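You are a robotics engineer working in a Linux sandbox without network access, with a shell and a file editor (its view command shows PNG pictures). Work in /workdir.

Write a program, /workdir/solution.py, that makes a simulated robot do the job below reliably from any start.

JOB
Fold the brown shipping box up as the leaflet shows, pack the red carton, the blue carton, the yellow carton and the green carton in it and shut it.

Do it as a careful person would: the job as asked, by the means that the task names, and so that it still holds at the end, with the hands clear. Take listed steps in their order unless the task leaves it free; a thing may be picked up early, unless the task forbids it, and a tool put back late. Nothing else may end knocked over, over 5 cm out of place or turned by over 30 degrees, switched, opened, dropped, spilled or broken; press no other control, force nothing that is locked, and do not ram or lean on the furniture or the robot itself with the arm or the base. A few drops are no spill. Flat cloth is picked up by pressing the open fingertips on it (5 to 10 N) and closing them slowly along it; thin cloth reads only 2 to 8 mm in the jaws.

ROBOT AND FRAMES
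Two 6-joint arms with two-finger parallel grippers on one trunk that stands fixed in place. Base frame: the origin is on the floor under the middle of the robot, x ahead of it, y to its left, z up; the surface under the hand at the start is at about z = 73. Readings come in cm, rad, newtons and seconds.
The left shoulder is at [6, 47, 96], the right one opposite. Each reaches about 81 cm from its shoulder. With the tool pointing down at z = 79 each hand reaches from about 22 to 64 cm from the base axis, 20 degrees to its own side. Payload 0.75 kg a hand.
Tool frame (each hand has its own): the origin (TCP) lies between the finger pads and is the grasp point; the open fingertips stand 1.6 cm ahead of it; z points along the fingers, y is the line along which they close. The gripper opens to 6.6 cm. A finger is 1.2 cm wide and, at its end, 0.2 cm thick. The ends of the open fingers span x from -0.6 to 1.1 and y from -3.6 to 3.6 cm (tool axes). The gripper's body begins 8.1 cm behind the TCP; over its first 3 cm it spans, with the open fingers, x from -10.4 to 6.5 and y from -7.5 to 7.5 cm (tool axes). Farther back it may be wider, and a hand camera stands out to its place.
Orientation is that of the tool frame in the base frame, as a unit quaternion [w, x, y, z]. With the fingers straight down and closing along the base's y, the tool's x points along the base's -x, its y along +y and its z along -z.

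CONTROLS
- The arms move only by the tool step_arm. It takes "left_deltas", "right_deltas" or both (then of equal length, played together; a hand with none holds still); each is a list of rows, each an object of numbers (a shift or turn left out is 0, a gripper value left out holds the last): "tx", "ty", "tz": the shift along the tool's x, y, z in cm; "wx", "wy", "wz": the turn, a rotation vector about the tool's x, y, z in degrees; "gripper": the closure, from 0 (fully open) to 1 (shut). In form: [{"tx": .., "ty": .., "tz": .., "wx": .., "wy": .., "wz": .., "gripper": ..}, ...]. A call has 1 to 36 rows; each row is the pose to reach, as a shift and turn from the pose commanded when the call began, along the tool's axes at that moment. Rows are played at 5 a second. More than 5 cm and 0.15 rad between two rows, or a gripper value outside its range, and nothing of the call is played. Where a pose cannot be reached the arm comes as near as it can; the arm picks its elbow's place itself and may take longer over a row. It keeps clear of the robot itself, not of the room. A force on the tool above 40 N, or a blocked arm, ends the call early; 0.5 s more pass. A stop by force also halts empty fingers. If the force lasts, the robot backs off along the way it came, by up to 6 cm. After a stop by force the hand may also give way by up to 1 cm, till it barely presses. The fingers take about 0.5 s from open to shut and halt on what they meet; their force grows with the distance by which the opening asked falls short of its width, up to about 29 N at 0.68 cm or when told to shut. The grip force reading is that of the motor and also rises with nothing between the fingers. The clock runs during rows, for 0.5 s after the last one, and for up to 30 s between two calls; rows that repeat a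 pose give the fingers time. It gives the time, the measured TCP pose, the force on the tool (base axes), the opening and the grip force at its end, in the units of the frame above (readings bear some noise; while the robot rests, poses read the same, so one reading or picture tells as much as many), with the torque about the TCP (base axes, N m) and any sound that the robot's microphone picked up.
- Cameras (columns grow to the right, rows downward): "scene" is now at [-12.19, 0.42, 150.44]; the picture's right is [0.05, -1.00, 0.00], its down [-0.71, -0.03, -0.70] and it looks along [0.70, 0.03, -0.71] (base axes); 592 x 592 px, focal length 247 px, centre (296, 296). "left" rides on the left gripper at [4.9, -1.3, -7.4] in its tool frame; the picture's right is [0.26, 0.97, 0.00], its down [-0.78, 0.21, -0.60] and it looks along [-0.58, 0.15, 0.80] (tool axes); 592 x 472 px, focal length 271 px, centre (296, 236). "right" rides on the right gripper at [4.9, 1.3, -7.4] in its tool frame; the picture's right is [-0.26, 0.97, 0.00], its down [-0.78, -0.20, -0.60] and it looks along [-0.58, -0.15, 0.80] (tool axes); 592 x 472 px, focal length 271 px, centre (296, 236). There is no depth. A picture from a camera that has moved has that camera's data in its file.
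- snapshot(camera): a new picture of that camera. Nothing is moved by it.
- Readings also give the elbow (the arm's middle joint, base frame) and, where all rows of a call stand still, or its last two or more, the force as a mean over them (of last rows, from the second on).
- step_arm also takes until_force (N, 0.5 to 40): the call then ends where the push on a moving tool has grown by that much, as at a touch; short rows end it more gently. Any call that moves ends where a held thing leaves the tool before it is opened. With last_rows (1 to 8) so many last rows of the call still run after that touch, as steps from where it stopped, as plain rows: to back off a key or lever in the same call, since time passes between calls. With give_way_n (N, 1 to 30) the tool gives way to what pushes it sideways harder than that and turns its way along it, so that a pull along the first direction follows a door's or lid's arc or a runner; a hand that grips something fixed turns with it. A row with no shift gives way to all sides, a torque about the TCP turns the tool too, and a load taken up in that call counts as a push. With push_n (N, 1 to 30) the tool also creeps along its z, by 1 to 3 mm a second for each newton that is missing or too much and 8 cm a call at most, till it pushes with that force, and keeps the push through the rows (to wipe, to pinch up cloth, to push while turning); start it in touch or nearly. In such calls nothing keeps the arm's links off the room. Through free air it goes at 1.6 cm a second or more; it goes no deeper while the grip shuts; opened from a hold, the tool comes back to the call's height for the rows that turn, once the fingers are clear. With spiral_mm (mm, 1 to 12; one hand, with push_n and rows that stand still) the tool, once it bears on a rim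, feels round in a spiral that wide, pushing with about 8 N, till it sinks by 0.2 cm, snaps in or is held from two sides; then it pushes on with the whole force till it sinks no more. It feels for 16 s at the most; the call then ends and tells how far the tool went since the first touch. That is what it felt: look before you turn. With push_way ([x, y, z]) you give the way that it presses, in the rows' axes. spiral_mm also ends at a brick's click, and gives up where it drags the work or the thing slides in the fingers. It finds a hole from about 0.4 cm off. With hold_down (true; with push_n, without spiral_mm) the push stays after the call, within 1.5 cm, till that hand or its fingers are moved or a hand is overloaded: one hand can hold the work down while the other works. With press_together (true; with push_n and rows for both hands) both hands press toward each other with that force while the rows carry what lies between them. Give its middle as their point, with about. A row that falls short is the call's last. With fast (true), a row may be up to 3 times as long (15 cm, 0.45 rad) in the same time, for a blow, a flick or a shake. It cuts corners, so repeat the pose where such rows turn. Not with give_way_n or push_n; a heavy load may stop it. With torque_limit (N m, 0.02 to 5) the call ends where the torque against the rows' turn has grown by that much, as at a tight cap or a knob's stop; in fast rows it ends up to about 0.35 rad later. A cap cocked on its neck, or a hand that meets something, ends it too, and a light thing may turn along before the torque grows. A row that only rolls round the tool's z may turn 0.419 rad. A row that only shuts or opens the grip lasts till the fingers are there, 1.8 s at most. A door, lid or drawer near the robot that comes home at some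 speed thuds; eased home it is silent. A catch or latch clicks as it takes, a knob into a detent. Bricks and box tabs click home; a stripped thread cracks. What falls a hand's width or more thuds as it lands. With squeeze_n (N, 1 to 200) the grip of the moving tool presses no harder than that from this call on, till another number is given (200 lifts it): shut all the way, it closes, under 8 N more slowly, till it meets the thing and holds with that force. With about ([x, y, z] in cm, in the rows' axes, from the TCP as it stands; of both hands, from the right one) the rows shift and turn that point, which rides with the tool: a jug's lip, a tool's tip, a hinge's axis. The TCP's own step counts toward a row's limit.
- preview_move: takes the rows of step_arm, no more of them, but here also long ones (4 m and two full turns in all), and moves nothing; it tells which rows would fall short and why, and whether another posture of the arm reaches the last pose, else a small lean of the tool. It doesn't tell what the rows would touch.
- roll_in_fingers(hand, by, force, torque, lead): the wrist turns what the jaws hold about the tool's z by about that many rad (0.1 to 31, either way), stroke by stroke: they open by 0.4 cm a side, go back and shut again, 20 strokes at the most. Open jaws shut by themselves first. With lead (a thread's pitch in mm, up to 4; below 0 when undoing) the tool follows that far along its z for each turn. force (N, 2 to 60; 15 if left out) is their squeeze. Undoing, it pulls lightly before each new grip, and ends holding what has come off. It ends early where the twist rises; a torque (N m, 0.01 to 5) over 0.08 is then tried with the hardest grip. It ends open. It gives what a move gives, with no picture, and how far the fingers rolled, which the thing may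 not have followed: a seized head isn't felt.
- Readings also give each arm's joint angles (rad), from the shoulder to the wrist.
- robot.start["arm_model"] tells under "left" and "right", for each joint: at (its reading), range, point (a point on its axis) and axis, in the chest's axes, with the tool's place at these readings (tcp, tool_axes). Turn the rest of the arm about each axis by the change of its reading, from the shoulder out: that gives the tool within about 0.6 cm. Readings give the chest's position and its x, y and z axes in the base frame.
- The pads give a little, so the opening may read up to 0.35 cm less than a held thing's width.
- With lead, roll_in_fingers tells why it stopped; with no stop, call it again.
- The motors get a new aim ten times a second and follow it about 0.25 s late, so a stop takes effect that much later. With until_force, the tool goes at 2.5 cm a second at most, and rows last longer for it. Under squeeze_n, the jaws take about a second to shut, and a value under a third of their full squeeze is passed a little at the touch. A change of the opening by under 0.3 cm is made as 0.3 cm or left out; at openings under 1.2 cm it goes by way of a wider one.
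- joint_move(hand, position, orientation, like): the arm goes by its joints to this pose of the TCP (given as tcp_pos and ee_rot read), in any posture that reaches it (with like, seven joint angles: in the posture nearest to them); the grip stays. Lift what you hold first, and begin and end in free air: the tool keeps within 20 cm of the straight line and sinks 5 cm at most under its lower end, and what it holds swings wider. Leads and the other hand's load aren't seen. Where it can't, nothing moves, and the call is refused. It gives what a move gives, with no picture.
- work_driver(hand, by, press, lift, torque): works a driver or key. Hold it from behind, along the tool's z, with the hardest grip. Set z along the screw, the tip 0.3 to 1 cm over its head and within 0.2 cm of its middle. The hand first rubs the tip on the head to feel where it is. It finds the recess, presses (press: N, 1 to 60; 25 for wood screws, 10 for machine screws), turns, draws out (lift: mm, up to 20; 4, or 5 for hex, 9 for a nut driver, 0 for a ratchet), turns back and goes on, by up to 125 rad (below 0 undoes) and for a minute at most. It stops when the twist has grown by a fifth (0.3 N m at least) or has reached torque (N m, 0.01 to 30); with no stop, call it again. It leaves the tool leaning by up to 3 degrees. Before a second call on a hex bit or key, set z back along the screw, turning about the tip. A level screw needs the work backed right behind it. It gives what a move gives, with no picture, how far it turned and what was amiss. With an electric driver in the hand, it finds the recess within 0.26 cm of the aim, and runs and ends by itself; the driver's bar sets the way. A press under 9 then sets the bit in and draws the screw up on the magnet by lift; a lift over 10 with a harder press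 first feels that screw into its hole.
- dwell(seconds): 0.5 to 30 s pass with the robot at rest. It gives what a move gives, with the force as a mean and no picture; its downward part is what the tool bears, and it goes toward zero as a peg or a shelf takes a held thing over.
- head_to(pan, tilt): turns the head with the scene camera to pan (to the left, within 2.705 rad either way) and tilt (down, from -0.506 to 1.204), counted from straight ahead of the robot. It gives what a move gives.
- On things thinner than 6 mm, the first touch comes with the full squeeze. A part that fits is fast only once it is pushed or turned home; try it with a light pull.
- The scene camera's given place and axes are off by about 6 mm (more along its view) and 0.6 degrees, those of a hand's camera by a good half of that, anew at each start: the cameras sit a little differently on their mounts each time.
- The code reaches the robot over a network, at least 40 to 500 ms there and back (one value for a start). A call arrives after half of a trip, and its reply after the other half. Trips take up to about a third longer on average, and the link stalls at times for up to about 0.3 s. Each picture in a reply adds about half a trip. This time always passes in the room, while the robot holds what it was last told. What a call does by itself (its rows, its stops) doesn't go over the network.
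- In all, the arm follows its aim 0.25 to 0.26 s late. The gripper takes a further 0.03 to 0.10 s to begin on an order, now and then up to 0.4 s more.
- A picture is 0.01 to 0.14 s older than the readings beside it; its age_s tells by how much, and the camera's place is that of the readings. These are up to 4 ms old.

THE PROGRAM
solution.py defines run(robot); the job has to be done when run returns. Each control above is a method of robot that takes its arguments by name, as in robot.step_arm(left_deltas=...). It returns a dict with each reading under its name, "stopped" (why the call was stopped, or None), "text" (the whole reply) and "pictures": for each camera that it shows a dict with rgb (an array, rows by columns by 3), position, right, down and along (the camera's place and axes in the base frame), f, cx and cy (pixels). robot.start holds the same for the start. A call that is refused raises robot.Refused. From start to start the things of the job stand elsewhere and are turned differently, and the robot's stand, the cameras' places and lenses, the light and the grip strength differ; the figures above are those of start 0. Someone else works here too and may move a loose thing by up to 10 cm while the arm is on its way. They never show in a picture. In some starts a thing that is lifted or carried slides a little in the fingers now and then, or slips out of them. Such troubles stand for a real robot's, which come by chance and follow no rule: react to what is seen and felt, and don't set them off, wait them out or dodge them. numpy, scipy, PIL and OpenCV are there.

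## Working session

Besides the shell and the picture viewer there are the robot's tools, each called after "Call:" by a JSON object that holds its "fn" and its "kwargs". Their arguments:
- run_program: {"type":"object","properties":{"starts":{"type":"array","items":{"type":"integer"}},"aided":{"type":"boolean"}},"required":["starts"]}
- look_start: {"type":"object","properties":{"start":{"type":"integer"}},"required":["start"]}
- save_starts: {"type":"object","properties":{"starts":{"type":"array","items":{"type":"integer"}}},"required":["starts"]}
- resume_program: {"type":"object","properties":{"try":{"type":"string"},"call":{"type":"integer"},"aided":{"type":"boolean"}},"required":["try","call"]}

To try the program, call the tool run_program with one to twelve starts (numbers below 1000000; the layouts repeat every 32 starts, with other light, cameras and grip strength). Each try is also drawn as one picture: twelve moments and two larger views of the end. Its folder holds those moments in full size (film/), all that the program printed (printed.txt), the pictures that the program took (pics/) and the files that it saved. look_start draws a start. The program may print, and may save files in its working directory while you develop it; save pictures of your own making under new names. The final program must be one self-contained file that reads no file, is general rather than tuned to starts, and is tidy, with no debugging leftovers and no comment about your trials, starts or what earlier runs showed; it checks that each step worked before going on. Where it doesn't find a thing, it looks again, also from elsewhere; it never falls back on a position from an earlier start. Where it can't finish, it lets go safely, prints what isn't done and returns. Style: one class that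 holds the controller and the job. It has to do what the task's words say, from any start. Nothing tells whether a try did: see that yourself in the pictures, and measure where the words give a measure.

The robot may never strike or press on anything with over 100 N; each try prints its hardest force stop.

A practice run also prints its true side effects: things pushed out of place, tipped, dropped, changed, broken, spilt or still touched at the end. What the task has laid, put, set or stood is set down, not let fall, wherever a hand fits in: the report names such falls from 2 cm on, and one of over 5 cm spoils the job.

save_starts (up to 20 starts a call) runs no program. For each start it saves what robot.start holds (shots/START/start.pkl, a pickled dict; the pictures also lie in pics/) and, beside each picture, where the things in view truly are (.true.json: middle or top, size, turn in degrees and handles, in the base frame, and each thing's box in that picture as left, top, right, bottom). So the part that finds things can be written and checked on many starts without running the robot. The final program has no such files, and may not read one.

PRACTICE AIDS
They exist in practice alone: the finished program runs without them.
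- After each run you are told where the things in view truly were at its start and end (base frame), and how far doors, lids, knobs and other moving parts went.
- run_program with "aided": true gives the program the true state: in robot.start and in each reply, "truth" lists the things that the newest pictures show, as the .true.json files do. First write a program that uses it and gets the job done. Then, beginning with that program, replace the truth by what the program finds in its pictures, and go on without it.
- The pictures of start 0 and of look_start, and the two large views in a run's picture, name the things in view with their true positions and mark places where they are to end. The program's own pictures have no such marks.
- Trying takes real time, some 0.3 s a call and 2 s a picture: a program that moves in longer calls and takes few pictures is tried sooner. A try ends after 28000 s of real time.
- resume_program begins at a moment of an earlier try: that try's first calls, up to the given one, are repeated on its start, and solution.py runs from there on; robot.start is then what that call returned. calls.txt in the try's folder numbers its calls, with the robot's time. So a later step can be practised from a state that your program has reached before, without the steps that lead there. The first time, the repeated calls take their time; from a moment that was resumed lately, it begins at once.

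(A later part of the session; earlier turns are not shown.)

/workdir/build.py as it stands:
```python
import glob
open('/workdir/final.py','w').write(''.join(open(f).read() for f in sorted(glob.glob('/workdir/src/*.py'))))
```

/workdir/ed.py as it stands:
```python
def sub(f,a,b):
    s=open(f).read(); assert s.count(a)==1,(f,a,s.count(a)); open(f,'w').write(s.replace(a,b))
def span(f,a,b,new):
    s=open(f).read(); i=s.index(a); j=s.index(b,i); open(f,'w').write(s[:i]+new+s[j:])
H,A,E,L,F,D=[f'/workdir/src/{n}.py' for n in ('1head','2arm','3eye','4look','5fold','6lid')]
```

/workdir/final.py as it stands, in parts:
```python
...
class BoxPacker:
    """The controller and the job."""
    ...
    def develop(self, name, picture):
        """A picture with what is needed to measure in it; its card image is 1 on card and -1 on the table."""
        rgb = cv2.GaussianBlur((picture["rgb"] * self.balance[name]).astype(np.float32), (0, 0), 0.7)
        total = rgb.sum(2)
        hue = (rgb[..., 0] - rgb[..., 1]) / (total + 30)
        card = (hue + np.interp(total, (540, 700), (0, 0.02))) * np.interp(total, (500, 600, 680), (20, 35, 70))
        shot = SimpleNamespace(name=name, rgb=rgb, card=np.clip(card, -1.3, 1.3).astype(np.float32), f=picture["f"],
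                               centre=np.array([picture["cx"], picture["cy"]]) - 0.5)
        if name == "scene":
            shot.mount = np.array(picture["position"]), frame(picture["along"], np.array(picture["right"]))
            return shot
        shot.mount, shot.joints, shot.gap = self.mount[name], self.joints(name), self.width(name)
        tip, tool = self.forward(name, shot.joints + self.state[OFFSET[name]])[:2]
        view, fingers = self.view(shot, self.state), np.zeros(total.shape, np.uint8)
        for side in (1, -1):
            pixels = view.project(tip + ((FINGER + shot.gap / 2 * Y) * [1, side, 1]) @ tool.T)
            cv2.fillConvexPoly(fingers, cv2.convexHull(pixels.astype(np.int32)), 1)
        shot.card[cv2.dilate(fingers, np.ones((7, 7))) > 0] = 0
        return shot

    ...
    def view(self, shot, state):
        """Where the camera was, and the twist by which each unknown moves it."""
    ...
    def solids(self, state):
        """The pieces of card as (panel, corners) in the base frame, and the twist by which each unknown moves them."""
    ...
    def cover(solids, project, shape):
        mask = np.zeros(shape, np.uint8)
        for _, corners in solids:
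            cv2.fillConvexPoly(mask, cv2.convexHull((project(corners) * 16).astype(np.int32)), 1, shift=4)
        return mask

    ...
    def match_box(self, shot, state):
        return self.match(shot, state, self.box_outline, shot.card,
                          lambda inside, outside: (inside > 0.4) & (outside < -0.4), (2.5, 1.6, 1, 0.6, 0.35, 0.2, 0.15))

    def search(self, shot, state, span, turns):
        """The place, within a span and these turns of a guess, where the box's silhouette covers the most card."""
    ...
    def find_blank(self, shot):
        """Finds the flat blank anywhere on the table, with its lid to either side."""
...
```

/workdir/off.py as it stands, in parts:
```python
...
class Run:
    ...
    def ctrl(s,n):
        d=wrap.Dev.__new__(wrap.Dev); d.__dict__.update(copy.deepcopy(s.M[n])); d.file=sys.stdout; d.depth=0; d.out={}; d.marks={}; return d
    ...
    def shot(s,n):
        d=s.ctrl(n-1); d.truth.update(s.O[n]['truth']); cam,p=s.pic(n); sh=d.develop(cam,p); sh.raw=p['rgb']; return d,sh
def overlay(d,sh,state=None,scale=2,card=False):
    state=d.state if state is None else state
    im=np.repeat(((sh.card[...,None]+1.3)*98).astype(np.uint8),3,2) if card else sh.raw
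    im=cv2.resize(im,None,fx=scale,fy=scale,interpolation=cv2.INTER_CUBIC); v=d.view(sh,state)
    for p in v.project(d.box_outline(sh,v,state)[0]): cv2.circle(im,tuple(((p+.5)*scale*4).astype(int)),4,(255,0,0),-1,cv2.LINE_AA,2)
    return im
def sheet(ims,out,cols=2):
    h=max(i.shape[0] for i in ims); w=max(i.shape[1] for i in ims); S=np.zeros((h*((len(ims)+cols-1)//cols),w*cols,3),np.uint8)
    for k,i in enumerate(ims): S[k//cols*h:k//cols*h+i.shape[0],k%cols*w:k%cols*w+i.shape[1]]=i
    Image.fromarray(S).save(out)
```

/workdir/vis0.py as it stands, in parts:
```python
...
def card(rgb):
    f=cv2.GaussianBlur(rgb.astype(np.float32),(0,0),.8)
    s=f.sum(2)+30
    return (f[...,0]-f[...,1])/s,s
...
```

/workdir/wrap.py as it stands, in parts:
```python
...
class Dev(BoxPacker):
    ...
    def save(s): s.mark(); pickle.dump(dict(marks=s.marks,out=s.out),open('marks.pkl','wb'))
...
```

View /workdir/v.png

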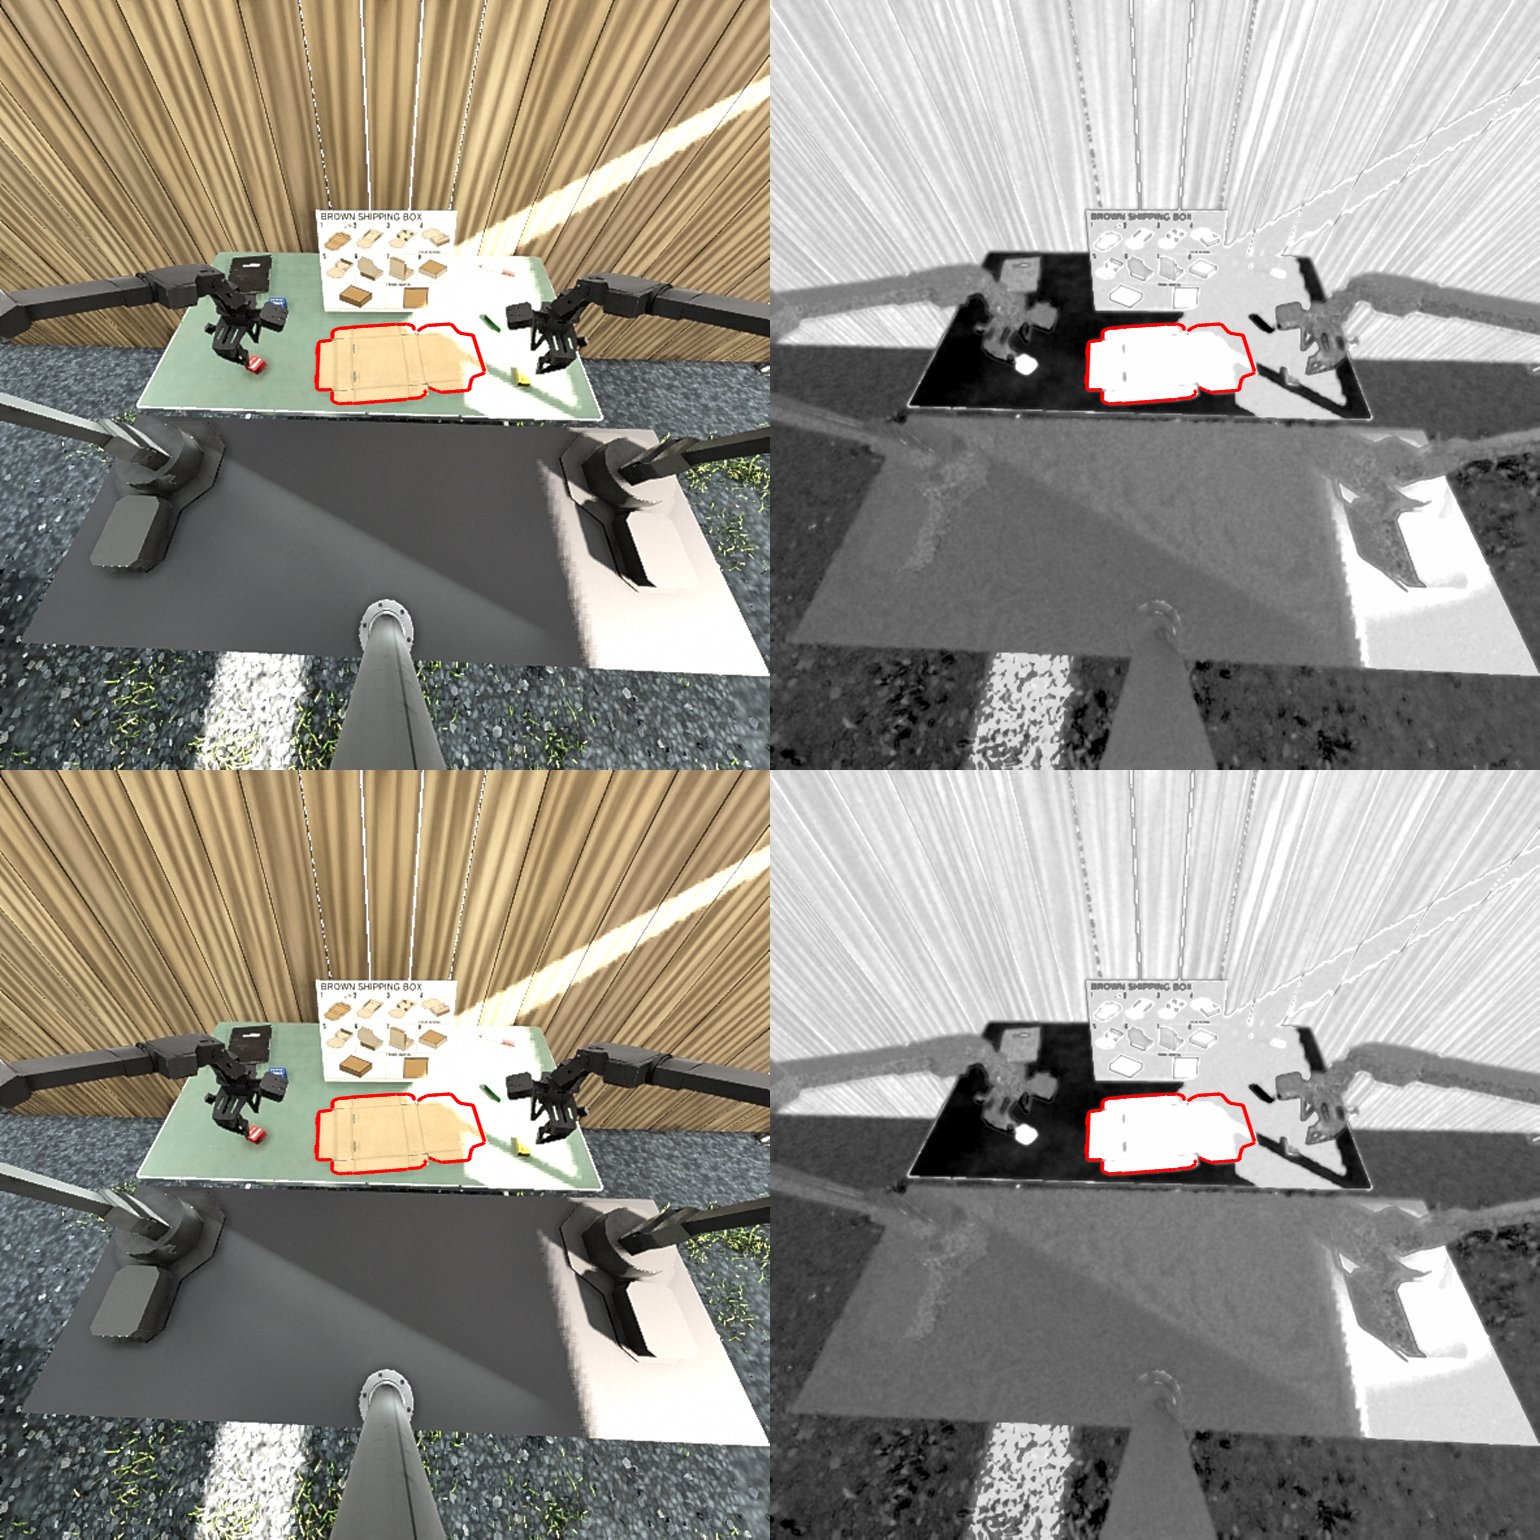

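```bash
cd /workdir && cat > a13.py <<'E'
from off import *
R=Run('083_start50')
ims=[]
for n in (21,23,25,61):
    d,sh=R.shot(n)
    d.state=R.ctrl(max(R.M)).state
    ims+= [overlay(d,sh,scale=1),overlay(d,sh,scale=1,card=True)]
sheet(ims,'v.png',4)
E
python3 a13.py; ls shots | tr '\n' ' '
```

```text
0 1 10 11 12 13 14 15 16 17 18 19 2 20 21 22 23 24 25 26 27 28 29 3 30 31 4 5 6 7 8 9 
```

View /workdir/v.png

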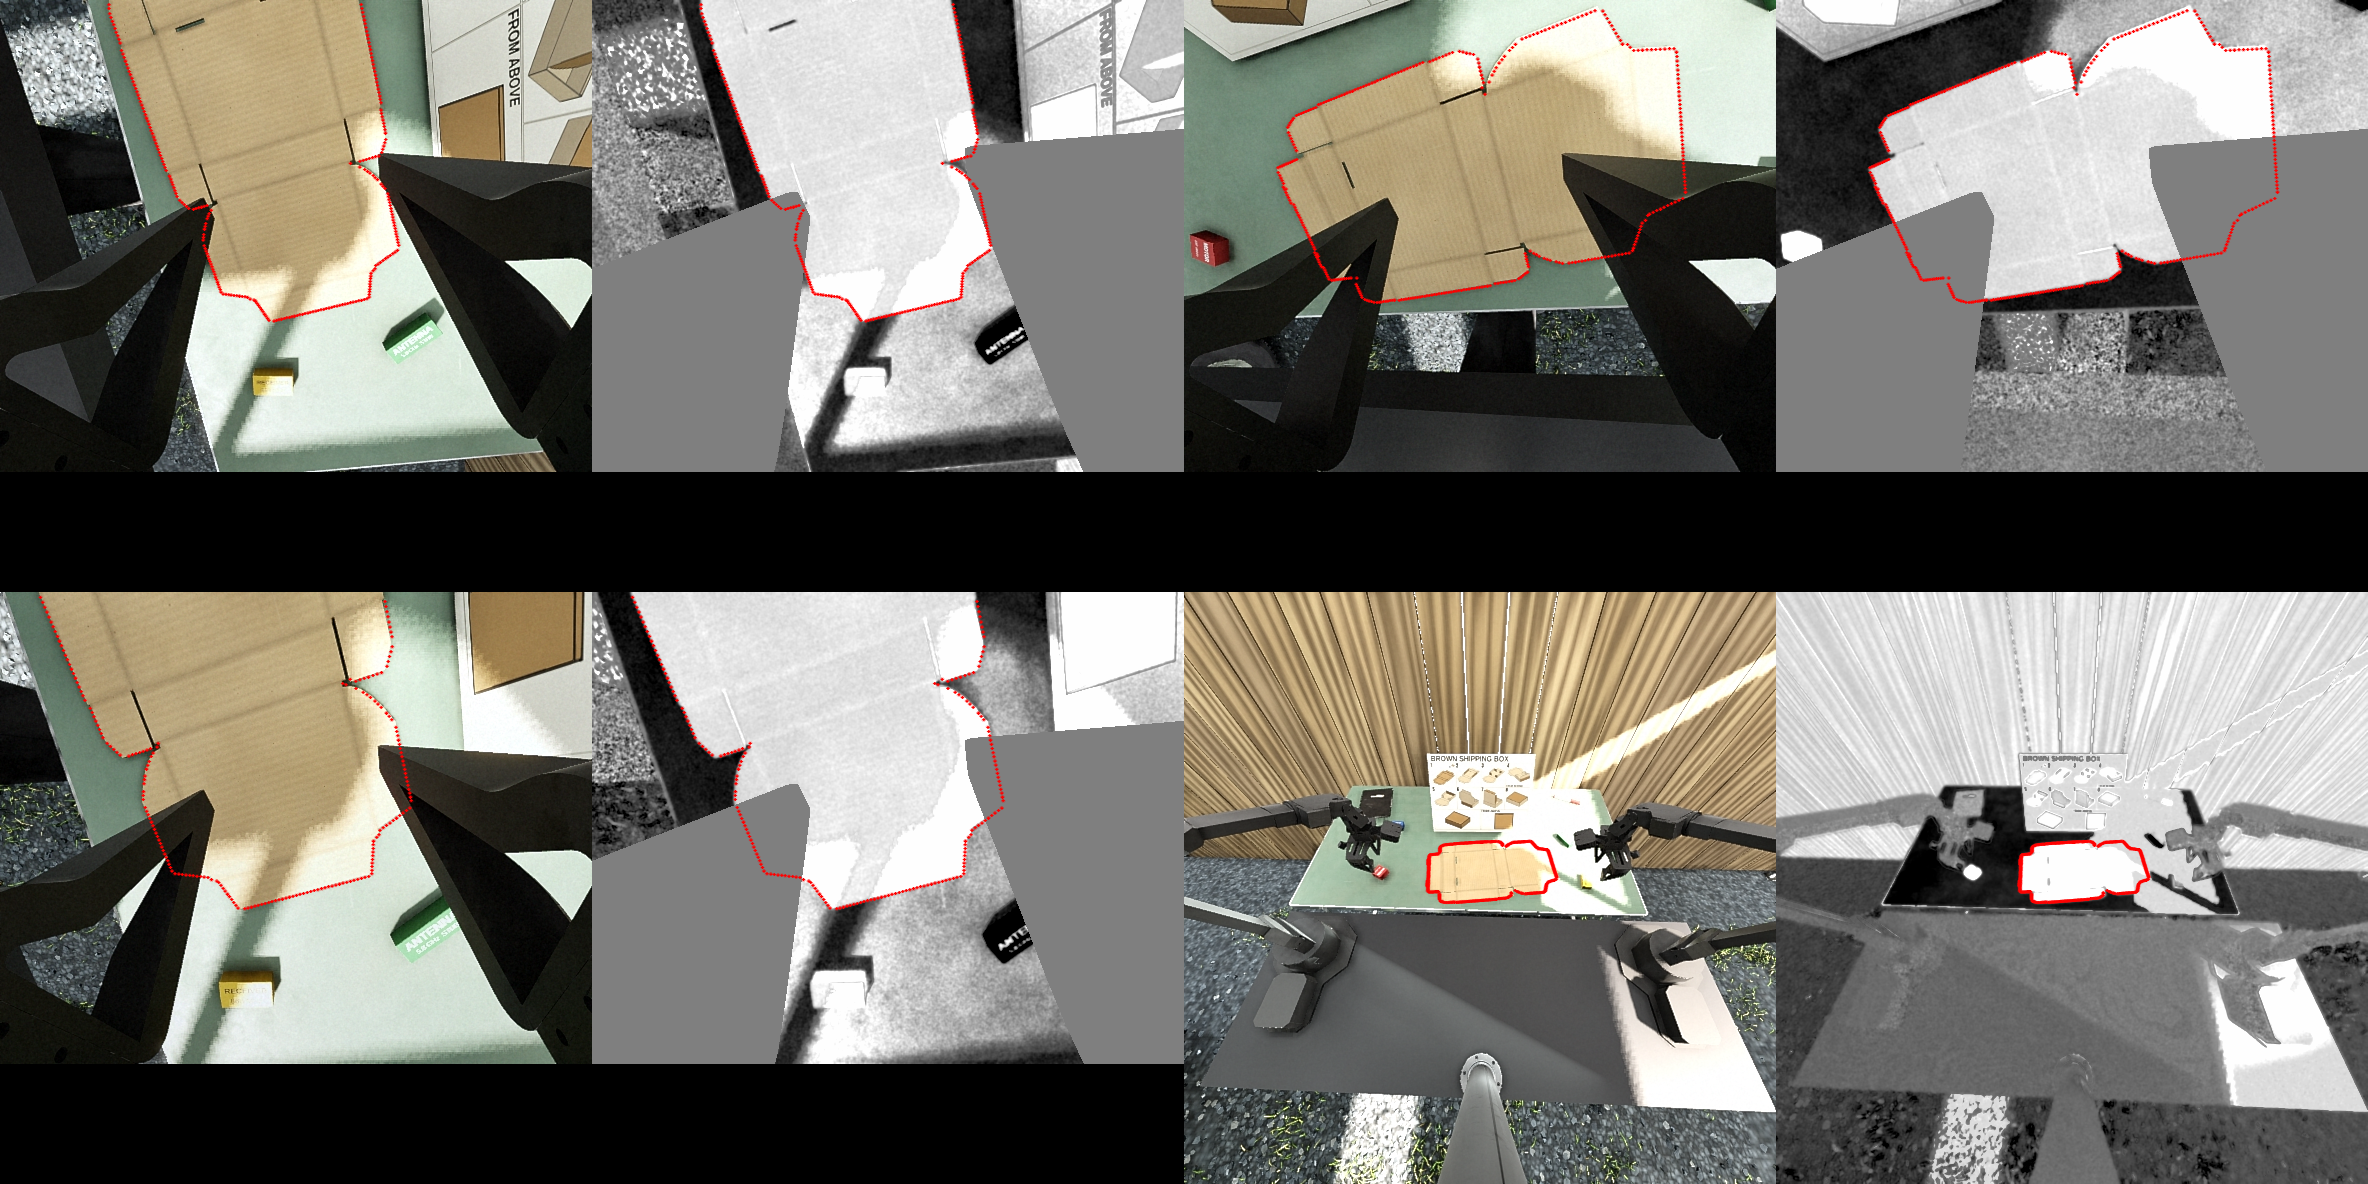

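Call:
{"fn": "save_starts", "kwargs": {"starts": [1000,1001,1002,1003,1004,1005,1006,1007,1008,1009,1010,1011,1012,1013,1014,1015,1016,1017,1018,1019]}}

```text
shots/1000: start.pkl, pics/000_scene.true.json, pics/000_right.true.json, pics/000_left.true.json
shots/1001: start.pkl, pics/000_scene.true.json, pics/000_right.true.json, pics/000_left.true.json
shots/1002: start.pkl, pics/000_scene.true.json, pics/000_right.true.json, pics/000_left.true.json
shots/1003: start.pkl, pics/000_scene.true.json, pics/000_right.true.json, pics/000_left.true.json
shots/1004: start.pkl, pics/000_scene.true.json, pics/000_right.true.json, pics/000_left.true.json
shots/1005: start.pkl, pics/000_scene.true.json, pics/000_right.true.json, pics/000_left.true.json
shots/1006: start.pkl, pics/000_scene.true.json, pics/000_right.true.json, pics/000_left.true.json
shots/1007: start.pkl, pics/000_scene.true.json, pics/000_right.true.json, pics/000_left.true.json
shots/1008: start.pkl, pics/000_scene.true.json, pics/000_right.true.json, pics/000_left.true.json
shots/1009: start.pkl, pics/000_scene.true.json, pics/000_right.true.json, pics/000_left.true.json
shots/1010: start.pkl, pics/000_scene.true.json, pics/000_right.true.json, pics/000_left.true.json
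shots/1011: start.pkl, pics/000_scene.true.json, pics/000_right.true.json, pics/000_left.true.json
shots/1012: start.pkl, pics/000_scene.true.json, pics/000_right.true.json, pics/000_left.true.json
shots/1013: start.pkl, pics/000_scene.true.json, pics/000_right.true.json, pics/000_left.true.json
shots/1014: start.pkl, pics/000_scene.true.json, pics/000_right.true.json, pics/000_left.true.json
shots/1015: start.pkl, pics/000_scene.true.json, pics/000_right.true.json, pics/000_left.true.json
shots/1016: start.pkl, pics/000_scene.true.json, pics/000_right.true.json, pics/000_left.true.json
shots/1017: start.pkl, pics/000_scene.true.json, pics/000_right.true.json, pics/000_left.true.json
shots/1018: start.pkl, pics/000_scene.true.json, pics/000_right.true.json, pics/000_left.true.json
shots/1019: start.pkl, pics/000_scene.true.json, pics/000_right.true.json, pics/000_left.true.json
```

Call:
{"fn": "save_starts", "kwargs": {"starts": [1020,1021,1022,1023,1024,1025,1026,1027,1028,1029,1030,1031,1032,1033,1034,1035,1036,1037,1038,1039]}}

```text
shots/1020: start.pkl, pics/000_scene.true.json, pics/000_right.true.json, pics/000_left.true.json
shots/1021: start.pkl, pics/000_scene.true.json, pics/000_right.true.json, pics/000_left.true.json
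shots/1022: start.pkl, pics/000_scene.true.json, pics/000_right.true.json, pics/000_left.true.json
shots/1023: start.pkl, pics/000_scene.true.json, pics/000_right.true.json, pics/000_left.true.json
shots/1024: start.pkl, pics/000_scene.true.json, pics/000_right.true.json, pics/000_left.true.json
shots/1025: start.pkl, pics/000_scene.true.json, pics/000_right.true.json, pics/000_left.true.json
shots/1026: start.pkl, pics/000_scene.true.json, pics/000_right.true.json, pics/000_left.true.json
shots/1027: start.pkl, pics/000_scene.true.json, pics/000_right.true.json, pics/000_left.true.json
shots/1028: start.pkl, pics/000_scene.true.json, pics/000_right.true.json, pics/000_left.true.json
shots/1029: start.pkl, pics/000_scene.true.json, pics/000_right.true.json, pics/000_left.true.json
shots/1030: start.pkl, pics/000_scene.true.json, pics/000_right.true.json, pics/000_left.true.json
shots/1031: start.pkl, pics/000_scene.true.json, pics/000_right.true.json, pics/000_left.true.json
shots/1032: start.pkl, pics/000_scene.true.json, pics/000_right.true.json, pics/000_left.true.json
shots/1033: start.pkl, pics/000_scene.true.json, pics/000_right.true.json, pics/000_left.true.json
shots/1034: start.pkl, pics/000_scene.true.json, pics/000_right.true.json, pics/000_left.true.json
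shots/1035: start.pkl, pics/000_scene.true.json, pics/000_right.true.json, pics/000_left.true.json
shots/1036: start.pkl, pics/000_scene.true.json, pics/000_right.true.json, pics/000_left.true.json
shots/1037: start.pkl, pics/000_scene.true.json, pics/000_right.true.json, pics/000_left.true.json
shots/1038: start.pkl, pics/000_scene.true.json, pics/000_right.true.json, pics/000_left.true.json
shots/1039: start.pkl, pics/000_scene.true.json, pics/000_right.true.json, pics/000_left.true.json
```

Call:
{"fn": "save_starts", "kwargs": {"starts": [1040,1041,1042,1043,1044,1045,1046,1047,1048,1049,1050,1051,1052,1053,1054,1055,1056,1057,1058,1059]}}

```text
shots/1040: start.pkl, pics/000_scene.true.json, pics/000_right.true.json, pics/000_left.true.json
shots/1041: start.pkl, pics/000_scene.true.json, pics/000_right.true.json, pics/000_left.true.json
shots/1042: start.pkl, pics/000_scene.true.json, pics/000_right.true.json, pics/000_left.true.json
shots/1043: start.pkl, pics/000_scene.true.json, pics/000_right.true.json, pics/000_left.true.json
shots/1044: start.pkl, pics/000_scene.true.json, pics/000_right.true.json, pics/000_left.true.json
shots/1045: start.pkl, pics/000_scene.true.json, pics/000_right.true.json, pics/000_left.true.json
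shots/1046: start.pkl, pics/000_scene.true.json, pics/000_right.true.json, pics/000_left.true.json
shots/1047: start.pkl, pics/000_scene.true.json, pics/000_right.true.json, pics/000_left.true.json
shots/1048: start.pkl, pics/000_scene.true.json, pics/000_right.true.json, pics/000_left.true.json
shots/1049: start.pkl, pics/000_scene.true.json, pics/000_right.true.json, pics/000_left.true.json
shots/1050: start.pkl, pics/000_scene.true.json, pics/000_right.true.json, pics/000_left.true.json
shots/1051: start.pkl, pics/000_scene.true.json, pics/000_right.true.json, pics/000_left.true.json
shots/1052: start.pkl, pics/000_scene.true.json, pics/000_right.true.json, pics/000_left.true.json
shots/1053: start.pkl, pics/000_scene.true.json, pics/000_right.true.json, pics/000_left.true.json
shots/1054: start.pkl, pics/000_scene.true.json, pics/000_right.true.json, pics/000_left.true.json
shots/1055: start.pkl, pics/000_scene.true.json, pics/000_right.true.json, pics/000_left.true.json
shots/1056: start.pkl, pics/000_scene.true.json, pics/000_right.true.json, pics/000_left.true.json
shots/1057: start.pkl, pics/000_scene.true.json, pics/000_right.true.json, pics/000_left.true.json
shots/1058: start.pkl, pics/000_scene.true.json, pics/000_right.true.json, pics/000_left.true.json
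shots/1059: start.pkl, pics/000_scene.true.json, pics/000_right.true.json, pics/000_left.true.json
```

```bash
cd /workdir && cat > a14.py <<'E'
import glob,numpy as np
from PIL import Image,ImageDraw
ids=list(range(1000,1060))
S=Image.new('RGB',(6*330,10*130))
for k,i in enumerate(ids):
    im=Image.open(f'shots/{i}/pics/000_scene.png').convert('RGB').crop((100,175,500,333)).resize((330,130))
    ImageDraw.Draw(im).text((2,2),f'{i} L{i%32}',fill=(255,0,0))
    S.paste(im,(k%6*330,k//6*130))
S.save('v.png')
E
python3 a14.py
```

```text
(no output)
```

View /workdir/v.png

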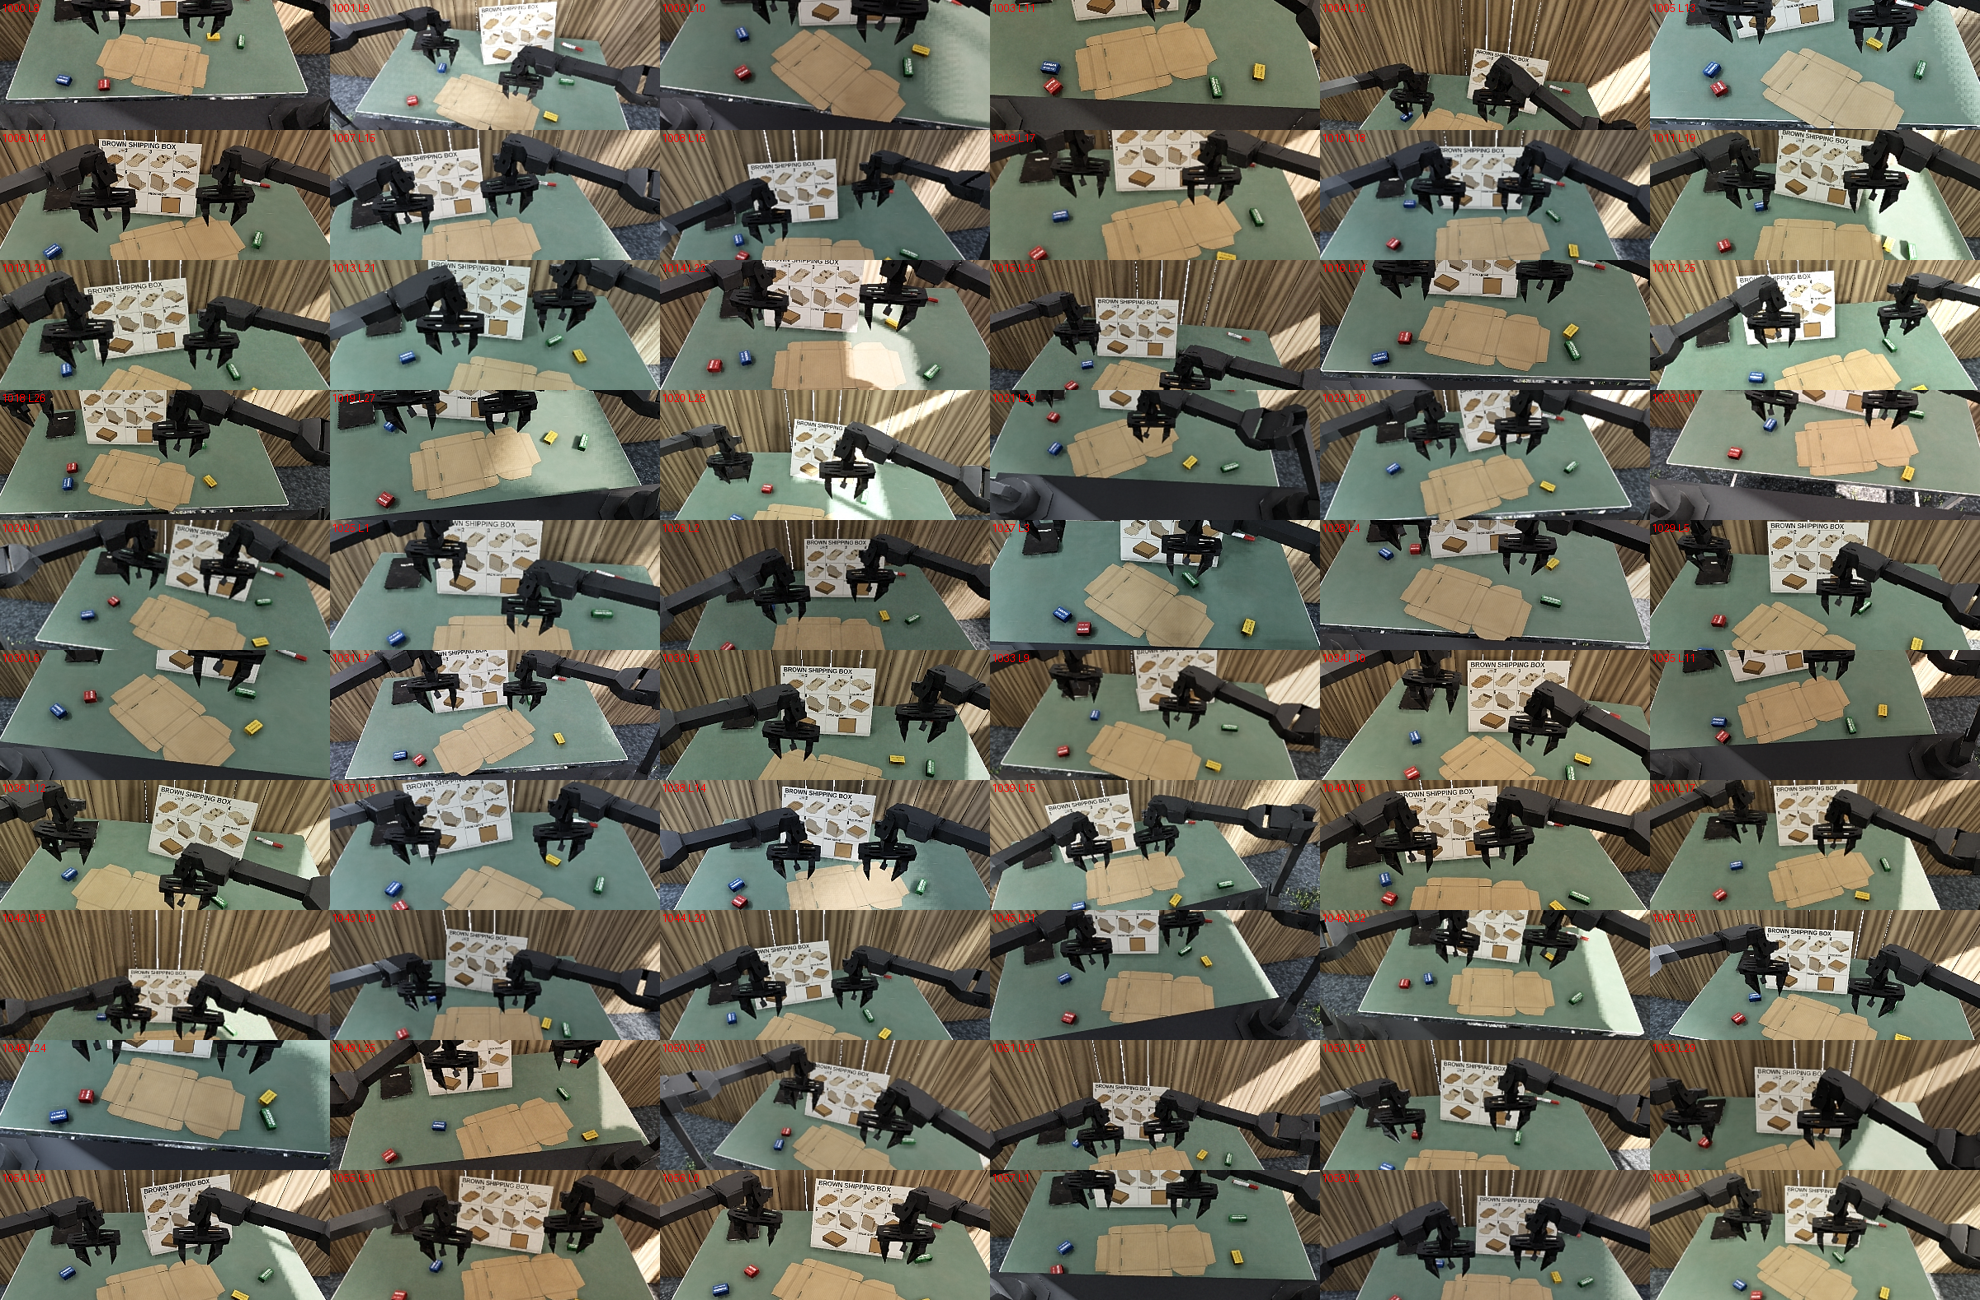

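```bash
cd /workdir && cat > a15.py <<'E'
from off import *
import types
def load(i):
    st=pickle.load(open(f'shots/{i}/start.pkl','rb'))
    d=BoxPacker(types.SimpleNamespace(start=st)); return d,st
def truth(i):
    T={}
    for c in ('scene','left','right'):
        t=json.load(open(f'shots/{i}/pics/000_{c}.true.json')); t=t['things'] if isinstance(t,dict) and 'things' in t else t
        for x in t: T[x['name']]=x
    return T
def masks(d,sh,state):
    v=d.view(sh,state); m=d.cover(d.solids(state)[0],v.project,sh.card.shape)
    k=5 if sh.name=='scene' else 15
    inner=cv2.erode(m,np.ones((k,k)))>0; ring=(cv2.dilate(m,np.ones((3*k,3*k)))>0)&~(cv2.dilate(m,np.ones((k,k)))>0)
    return inner,ring
if __name__=='__main__':
  D=[]
  for i in list(range(32))+list(range(1000,1060)):
    d,st=load(i)
    sh={c:d.develop(c,st['pictures'][c]) for c in ('scene','left','right')}
    ok=d.find_blank(sh['scene'])
    for c,s in sh.items():
        state=d.state.copy()
        if c!='scene':
            f=d.match_box(s,d.search(s,d.state,8,range(-9,10,3))[1]); state=f.state
            if f.support<30: continue
        a,b=masks(d,s,state); raw=cv2.GaussianBlur(st['pictures'][c]['rgb'].astype(np.float32),(0,0),.7)
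        good=(s.card!=0)&(raw.sum(2)>200)
        D.append((f'{i} {c}',d.balance[c],raw[a&good][::3],raw[b&good]))
    if not ok: print('blank not sound',i)
  for run,ns in (('083_start50',(5,21,23,25,27,29)),('083_start53',None),('081_start16',None)):
    R=Run(run); ns=ns or [n for n in sorted(R.files) if n<32]
    for n in ns:
        d,s=R.shot(n); state=R.ctrl(max(R.M) if run=='083_start50' else n+1 if n+1 in R.M else n).state
        if run=='083_start50': d.state=state
        a,b=masks(d,s,state); raw=cv2.GaussianBlur(s.raw.astype(np.float32),(0,0),.7); good=(s.card!=0)&(raw.sum(2)>200)
        D.append((f'{run} {n} {s.name}',d.balance[s.name],raw[a&good][::3],raw[b&good]))
  pickle.dump(D,open('colours.pkl','wb'))
E
time python3 a15.py; cat > a16.py <<'E'
import pickle,numpy as np
np.set_printoptions(precision=2,suppress=True,linewidth=200)
D=pickle.load(open('colours.pkl','rb'))
for name,bal,a,b in D:
    if (a.sum(1)>660).sum()>60:
        print(name,bal)
        for lab,c in (('card',a),('tab ',b)):
            print('   ',lab,' '.join(str(np.median(c[m],0).astype(int)).replace(' ',',') for lo in (120,160,190,210,225,240,250) for m in [(c[:,1]>=lo)&(c[:,1]<{120:160,160:190,190:210,210:225,225:240,240:250,250:256}[lo])] if m.sum()>15))
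E
python3 a16.py
```

```text
blank not sound 1020
1 right [1.02 1.   0.97]
    card [180,155,119] [209,182,140] [228,201,158] [242,216,172] [252,229,183] [254,244,197] [254,254,214]
    tab  [129,156,143] [141,170,153] [171,200,179] [192,219,197] [205,231,209] [223,246,227] [234,254,236]
16 left [0.96 1.   1.08]
    card [179,147,100] [203,169,118] [231,199,146] [247,217,166] [253,232,185] [254,245,202] [254,253,215]
    tab  [109,124,,99] [162,176,144] [190,200,170] [209,217,188] [222,228,200]
20 scene [1. 1. 1.]
    card [176,149,109] [202,174,132] [228,200,158] [243,217,177] [252,228,190]
    tab  [109,128,111] [160,173,151] [189,199,175]
20 right [1.05 1.   1.01]
    card [168,146,106] [197,175,130] [220,200,154] [235,216,172] [245,228,186]
    tab  [101,125,109] [153,175,150] [179,198,171]
21 scene [0.97 1.   0.99]
    card [178,155,119] [200,173,132] [223,199,161] [235,218,181] [247,232,200] [253,247,218] [254,254,250]
    tab  [127,144,127] [158,174,152] [186,200,178] [205,217,197] [221,233,213] [239,248,232] [243,251,237]
21 left [1.01 1.   0.96]
    card [166,147,115] [187,170,139] [212,200,174] [225,218,198] [228,234,224]
    tab  [105,124,113] [208,221,214]
21 right [0.94 1.   1.05]
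    card [179,143,100] [210,174,127] [234,200,154] [249,219,175] [254,235,197] [254,245,210] [254,250,217]
    tab  [112,124,103] [166,175,149] [191,198,172] [218,222,197] [226,228,204]
1014 scene [0.97 1.   0.98]
    card [177,148,112] [203,174,137] [227,199,165] [241,215,183] [252,234,208] [254,244,223]
    tab  [107,123,110] [173,179,171] [192,201,184] [217,223,207] [223,227,214]
1014 left [1.   1.   0.97]
    card [182,155,118] [193,166,127] [227,201,162] [240,216,178] [252,233,198] [254,246,217] [254,254,237]
    tab  [109,128,115]
1014 right [1.01 1.   0.99]
    card [154,128,,95] [202,175,138] [224,200,165] [238,220,190] [245,228,200]
    tab  [131,142,127] [165,178,160] [195,206,190] [205,213,199]
1020 scene [1.02 1.   1.  ]
    card [158,154,119] [202,183,140] [209,191,148] [232,216,176] [243,233,200] [251,246,216] [254,254,254]
    tab  [120,146,126] [143,167,142] [176,198,178] [196,218,197] [211,231,213] [228,246,231] [250,254,254]
1020 right [1.06 1.   1.02]
    card [152,136,,98] [189,176,134] [211,200,161] [224,217,181] [236,235,206] [238,242,218]
    tab  [102,125,106] [154,175,159] [178,201,182] [201,223,206] [204,226,210]
083_start50 5 scene [0.98 1.   1.02]
    card [236,207,154] [251,221,166] [254,226,173] [253,246,206] [254,254,251]
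    tab  [130,152,126] [155,179,153] [165,191,165] [209,214,207] [222,232,212] [254,254,254]
083_start50 21 right [1.03 1.   1.01]
    card [177,155,113] [189,168,125] [219,200,158] [233,217,177] [246,233,198] [252,246,217] [254,253,236]
    tab  [112,135,117] [164,176,167] [187,199,191] [203,217,203] [224,237,224] [231,243,233]
083_start50 23 right [1.03 1.   1.01]
    card [176,156,115] [184,164,122] [218,200,157] [233,217,178] [245,233,198] [253,246,218] [254,254,241]
    tab  [113,138,119] [161,173,165] [185,197,187] [201,217,201] [224,238,225] [229,244,230]
083_start50 25 right [1.03 1.   1.01]
    card [176,155,113] [185,165,123] [217,200,160] [232,217,181] [242,234,203] [245,245,226] [253,252,234]
    tab  [105,129,111] [154,175,155] [182,201,182] [203,219,203] [218,231,219] [226,241,227]
083_start50 27 right [1.03 1.   1.01]
    card [178,157,114] [197,175,129] [219,198,152] [236,218,173] [249,233,191] [253,245,206] [254,254,252]
    tab  [118,142,124] [149,173,149] [177,200,176] [197,217,196] [213,233,213] [230,247,230] [237,253,237]
083_start50 29 right [1.03 1.   1.01]
    card [177,156,114] [196,175,130] [219,199,155] [235,218,175] [246,232,194] [253,245,211] [254,254,238]
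    tab  [114,138,120] [158,175,158] [184,201,182] [198,216,196] [219,234,218] [233,246,234] [236,252,237]
083_start53 26 right [1.11 1.   0.96]
    card [161,148,113] [185,171,132] [212,199,159] [226,214,175] [240,229,190]
    tab  [,97,126,114] [143,176,159] [160,195,176] [182,213,196]
081_start16 7 left [0.96 1.   1.08]
    card [186,152,104] [196,163,112] [232,200,147] [247,217,165] [253,232,183] [254,246,201] [254,254,218]
    tab  [109,122,,99] [169,167,157] [232,236,207] [237,242,214]
081_start16 9 left [0.96 1.   1.08]
    card [190,155,106] [203,168,115] [233,199,144] [247,217,162] [253,232,180] [254,245,196] [254,254,224]
    tab  [120,135,109] [161,169,142] [189,199,167] [210,218,188] [230,236,207] [238,243,214] [246,252,225]
081_start16 11 left [0.96 1.   1.08]
    card [178,146,100] [205,173,123] [230,201,151] [244,218,171] [253,234,192] [254,244,208]
    tab  [113,128,102] [161,174,144] [190,200,171] [218,223,195] [222,229,203]
081_start16 13 left [0.96 1.   1.08]
    card [181,149,102] [196,164,115] [230,200,149] [244,217,170] [253,234,191] [254,245,209] [254,250,215]
    tab  [114,128,103] [172,175,138] [190,199,170] [218,223,196] [222,227,202]
081_start16 15 left [0.96 1.   1.08]
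    card [188,154,104] [200,165,113] [234,199,144] [248,217,163] [253,232,179] [254,245,196] [254,254,225]
    tab  [111,125,100] [162,173,142] [188,201,168] [207,218,185] [225,233,202] [245,249,220] [248,252,224]
081_start16 17 left [0.96 1.   1.08]
    card [186,152,103] [205,170,118] [234,200,144] [248,217,163] [253,232,179] [254,245,196] [254,254,226]
    tab  [113,127,103] [175,176,162] [200,200,188] [213,219,191] [233,239,207] [239,245,215] [244,250,222]
real	0m53.689s
user	1m9.720s
sys	0m0.428s
```

```bash
cd /workdir && cat > a16.py <<'E'
import pickle,numpy as np
np.set_printoptions(precision=2,suppress=True,linewidth=200)
D=pickle.load(open('colours.pkl','rb'))
def old(raw,bal):
    rgb=raw*bal; total=rgb.sum(-1); hue=(rgb[...,0]-rgb[...,1])/(total+30)
    return np.clip((hue+np.interp(total,(540,700),(0,.02)))*np.interp(total,(500,600,680),(20,35,70)),-1.3,1.3)
def new(raw,bal,K=.3,S=100,a=150):
    rgb=raw+(bal-1)*np.interp(raw,(0,a,255),(0,a,0)); total=rgb.sum(-1); r,g,b=np.moveaxis(rgb,-1,0)
    return np.clip((r-g+np.interp(total,(520,680),(0,K))*(r-b))/(total+30)*np.interp(total,(480,600,680),(20,45,S)),-1.3,1.3)
for lo,hi in ((200,480),(480,560),(560,620),(620,680),(680,720),(720,770)):
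  print(lo,hi)
  for nm,f in (('old',old),('new',new),('K.2',lambda r,b:new(r,b,.2)),('K.4',lambda r,b:new(r,b,.4)),('a190',lambda r,b:new(r,b,.3,100,190))):
    o=[]
    for k,sg in ((2,1),(3,-1)):
        v=[(f(d[k][m],d[1])*sg) for d in D for m in [(d[k].sum(1)>=lo)&(d[k].sum(1)<hi)] if m.sum()>40]
        med=np.array([np.median(x) for x in v])
        o.append(f'n{len(v)} worst {np.sort(med)[:5]} mid {np.median(med):.2f}')
    print('  ',nm,'card',o[0],'| tab',o[1])
E
python3 a16.py
```

```text
200 480
   old card n306 worst [0.05 0.44 0.51 0.66 0.69] mid 1.13 | tab n307 worst [0.45 0.48 0.49 0.51 0.55] mid 1.03
   new card n306 worst [0.05 0.54 0.64 0.69 0.7 ] mid 1.13 | tab n307 worst [0.42 0.44 0.48 0.5  0.54] mid 1.03
   K.2 card n306 worst [0.05 0.54 0.64 0.69 0.7 ] mid 1.13 | tab n307 worst [0.42 0.44 0.48 0.5  0.54] mid 1.03
   K.4 card n306 worst [0.05 0.54 0.64 0.69 0.7 ] mid 1.13 | tab n307 worst [0.42 0.44 0.48 0.5  0.54] mid 1.03
   a190 card n306 worst [0.05 0.44 0.51 0.66 0.69] mid 1.13 | tab n307 worst [0.45 0.48 0.49 0.51 0.57] mid 1.03
480 560
   old card n161 worst [0.36 0.47 0.65 0.66 0.67] mid 1.03 | tab n146 worst [-0.51 -0.47 -0.43 -0.4  -0.36] mid 0.03
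   new card n161 worst [0.69 0.72 0.74 0.76 0.78] mid 1.13 | tab n146 worst [-1.04 -0.45 -0.36 -0.36 -0.32] mid 0.04
   K.2 card n161 worst [0.69 0.72 0.74 0.76 0.78] mid 1.12 | tab n146 worst [-1.01 -0.45 -0.36 -0.36 -0.32] mid 0.04
   K.4 card n161 worst [0.69 0.72 0.74 0.76 0.78] mid 1.13 | tab n146 worst [-1.06 -0.45 -0.37 -0.36 -0.32] mid 0.04
   a190 card n161 worst [0.47 0.7  0.71 0.72 0.8 ] mid 1.20 | tab n146 worst [-0.92 -0.65 -0.56 -0.52 -0.47] mid 0.04
560 620
   old card n65 worst [0.84 0.89 0.89 0.94 0.95] mid 1.30 | tab n90 worst [-1.23 -0.85 -0.82 -0.78 -0.78] mid -0.07
   new card n65 worst [0.89 1.1  1.28 1.3  1.3 ] mid 1.30 | tab n90 worst [-1.3  -0.7  -0.57 -0.49 -0.45] mid 0.11
   K.2 card n65 worst [0.8  0.99 1.15 1.26 1.3 ] mid 1.30 | tab n90 worst [-1.29 -0.63 -0.52 -0.45 -0.4 ] mid 0.10
   K.4 card n65 worst [0.98 1.22 1.3  1.3  1.3 ] mid 1.30 | tab n90 worst [-1.3  -0.76 -0.63 -0.53 -0.49] mid 0.08
   a190 card n65 worst [1.3 1.3 1.3 1.3 1.3] mid 1.30 | tab n90 worst [-1.17 -1.02 -0.95 -0.91 -0.89] mid 0.05
620 680
   old card n37 worst [1.13 1.14 1.23 1.3  1.3 ] mid 1.30 | tab n55 worst [-1.3  -1.3  -1.3  -1.3  -1.17] mid -0.40
   new card n37 worst [0.74 1.3  1.3  1.3  1.3 ] mid 1.30 | tab n55 worst [-1.3  -1.12 -0.82 -0.75 -0.63] mid 0.49
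   K.2 card n37 worst [0.53 1.3  1.3  1.3  1.3 ] mid 1.30 | tab n55 worst [-1.3  -1.02 -0.69 -0.65 -0.58] mid 0.50
   K.4 card n37 worst [0.95 1.3  1.3  1.3  1.3 ] mid 1.30 | tab n55 worst [-1.3  -1.24 -0.96 -0.85 -0.74] mid 0.39
   a190 card n37 worst [0.9 1.3 1.3 1.3 1.3] mid 1.30 | tab n55 worst [-1.3  -1.16 -0.81 -0.76 -0.62] mid 0.33
680 720
   old card n20 worst [0.76 0.96 0.97 1.   1.01] mid 1.30 | tab n23 worst [-1.3  -1.3  -1.3  -1.3  -1.29] mid -0.64
   new card n20 worst [-0.54  0.59  1.3   1.3   1.3 ] mid 1.30 | tab n23 worst [-1.3  -1.3  -0.95 -0.23  0.03] mid 1.08
   K.2 card n20 worst [-0.62  0.3   1.3   1.3   1.3 ] mid 1.30 | tab n23 worst [-1.3  -1.3  -0.8   0.05  0.28] mid 1.18
   K.4 card n20 worst [-0.46  0.88  1.3   1.3   1.3 ] mid 1.30 | tab n23 worst [-1.3  -1.3  -1.11 -0.5  -0.23] mid 0.96
   a190 card n20 worst [-0.37  0.79  1.3   1.3   1.3 ] mid 1.30 | tab n23 worst [-1.3  -1.05 -0.93 -0.3   0.02] mid 0.80
720 770
   old card n18 worst [0.29 0.58 0.58 0.58 0.58] mid 1.14 | tab n11 worst [-1.3  -1.3  -1.25 -1.14 -0.95] mid -0.72
   new card n18 worst [0.01 0.11 0.12 0.16 0.46] mid 0.87 | tab n11 worst [-0.14 -0.    0.09  0.12  0.61] mid 0.87
   K.2 card n18 worst [0.01 0.08 0.1  0.11 0.27] mid 0.59 | tab n11 worst [-0.    0.11  0.13  0.35  0.57] mid 0.95
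   K.4 card n18 worst [0.01 0.13 0.14 0.21 0.65] mid 1.15 | tab n11 worst [-0.4  -0.12 -0.    0.06  0.65] mid 0.78
   a190 card n18 worst [0.01 0.11 0.12 0.16 0.5 ] mid 0.82 | tab n11 worst [0.   0.05 0.1  0.32 0.59] mid 0.93
```

```bash
cd /workdir && cat > e1.py <<'E'
from ed import *
span(E,'        """A picture with what is needed','        if name == "scene":\n            shot.mount','''        """A picture with what is needed to measure in it.

        Its card image is 1 on card, -1 on the table and 0 where sunlight leaves no colour to tell by.
        """
        raw = cv2.GaussianBlur(picture["rgb"].astype(np.float32), (0, 0), 0.7)
        rgb = (raw + (self.balance[name] - 1) * np.interp(raw, (0, 160, 255), (0, 160, 0))).astype(np.float32)
        (red, green, blue), total = rgb.transpose(2, 0, 1), rgb.sum(2)
        hue = (red - green + np.interp(total, (540, 700), (0, 0.25)) * (red - blue)) / (total + 30)
        card = np.clip(hue * np.interp(total, (480, 600, 680), (20, 45, 100)), -1.3, 1.3).astype(np.float32)
        shot = SimpleNamespace(name=name, rgb=rgb, card=card, f=picture["f"],
                               centre=np.array([picture["cx"], picture["cy"]]) - 0.5)
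''')
E
python3 e1.py; python3 build.py; cat > a17.py <<'E'
from a15 import *
ims=[]
def add(raw,sh):
    c=np.repeat(((sh.card[...,None]+1.3)*98).astype(np.uint8),3,2)
    if sh.name=='scene': raw,c=[cv2.resize(x[190:426,230:526],(592,472)) for x in (raw,c)]
    ims.extend([cv2.resize(x,None,fx=.55,fy=.55,interpolation=cv2.INTER_AREA) for x in (raw,c)])
for i,c in ((1,'right'),(16,'left'),(21,'scene'),(21,'left'),(21,'right'),(1014,'scene'),(1014,'left'),(1014,'right'),(1020,'scene'),(1020,'right')):
    d,st=load(i); add(st['pictures'][c]['rgb'],d.develop(c,st['pictures'][c]))
for run,ns in (('083_start50',(5,21,23,27)),('081_start16',(7,11,15,467))):
    R=Run(run)
    for n in ns: d,s=R.shot(n); add(s.raw,s)
sheet(ims,'v.png',6)
E
python3 a17.py
```

```text
(no output)
```

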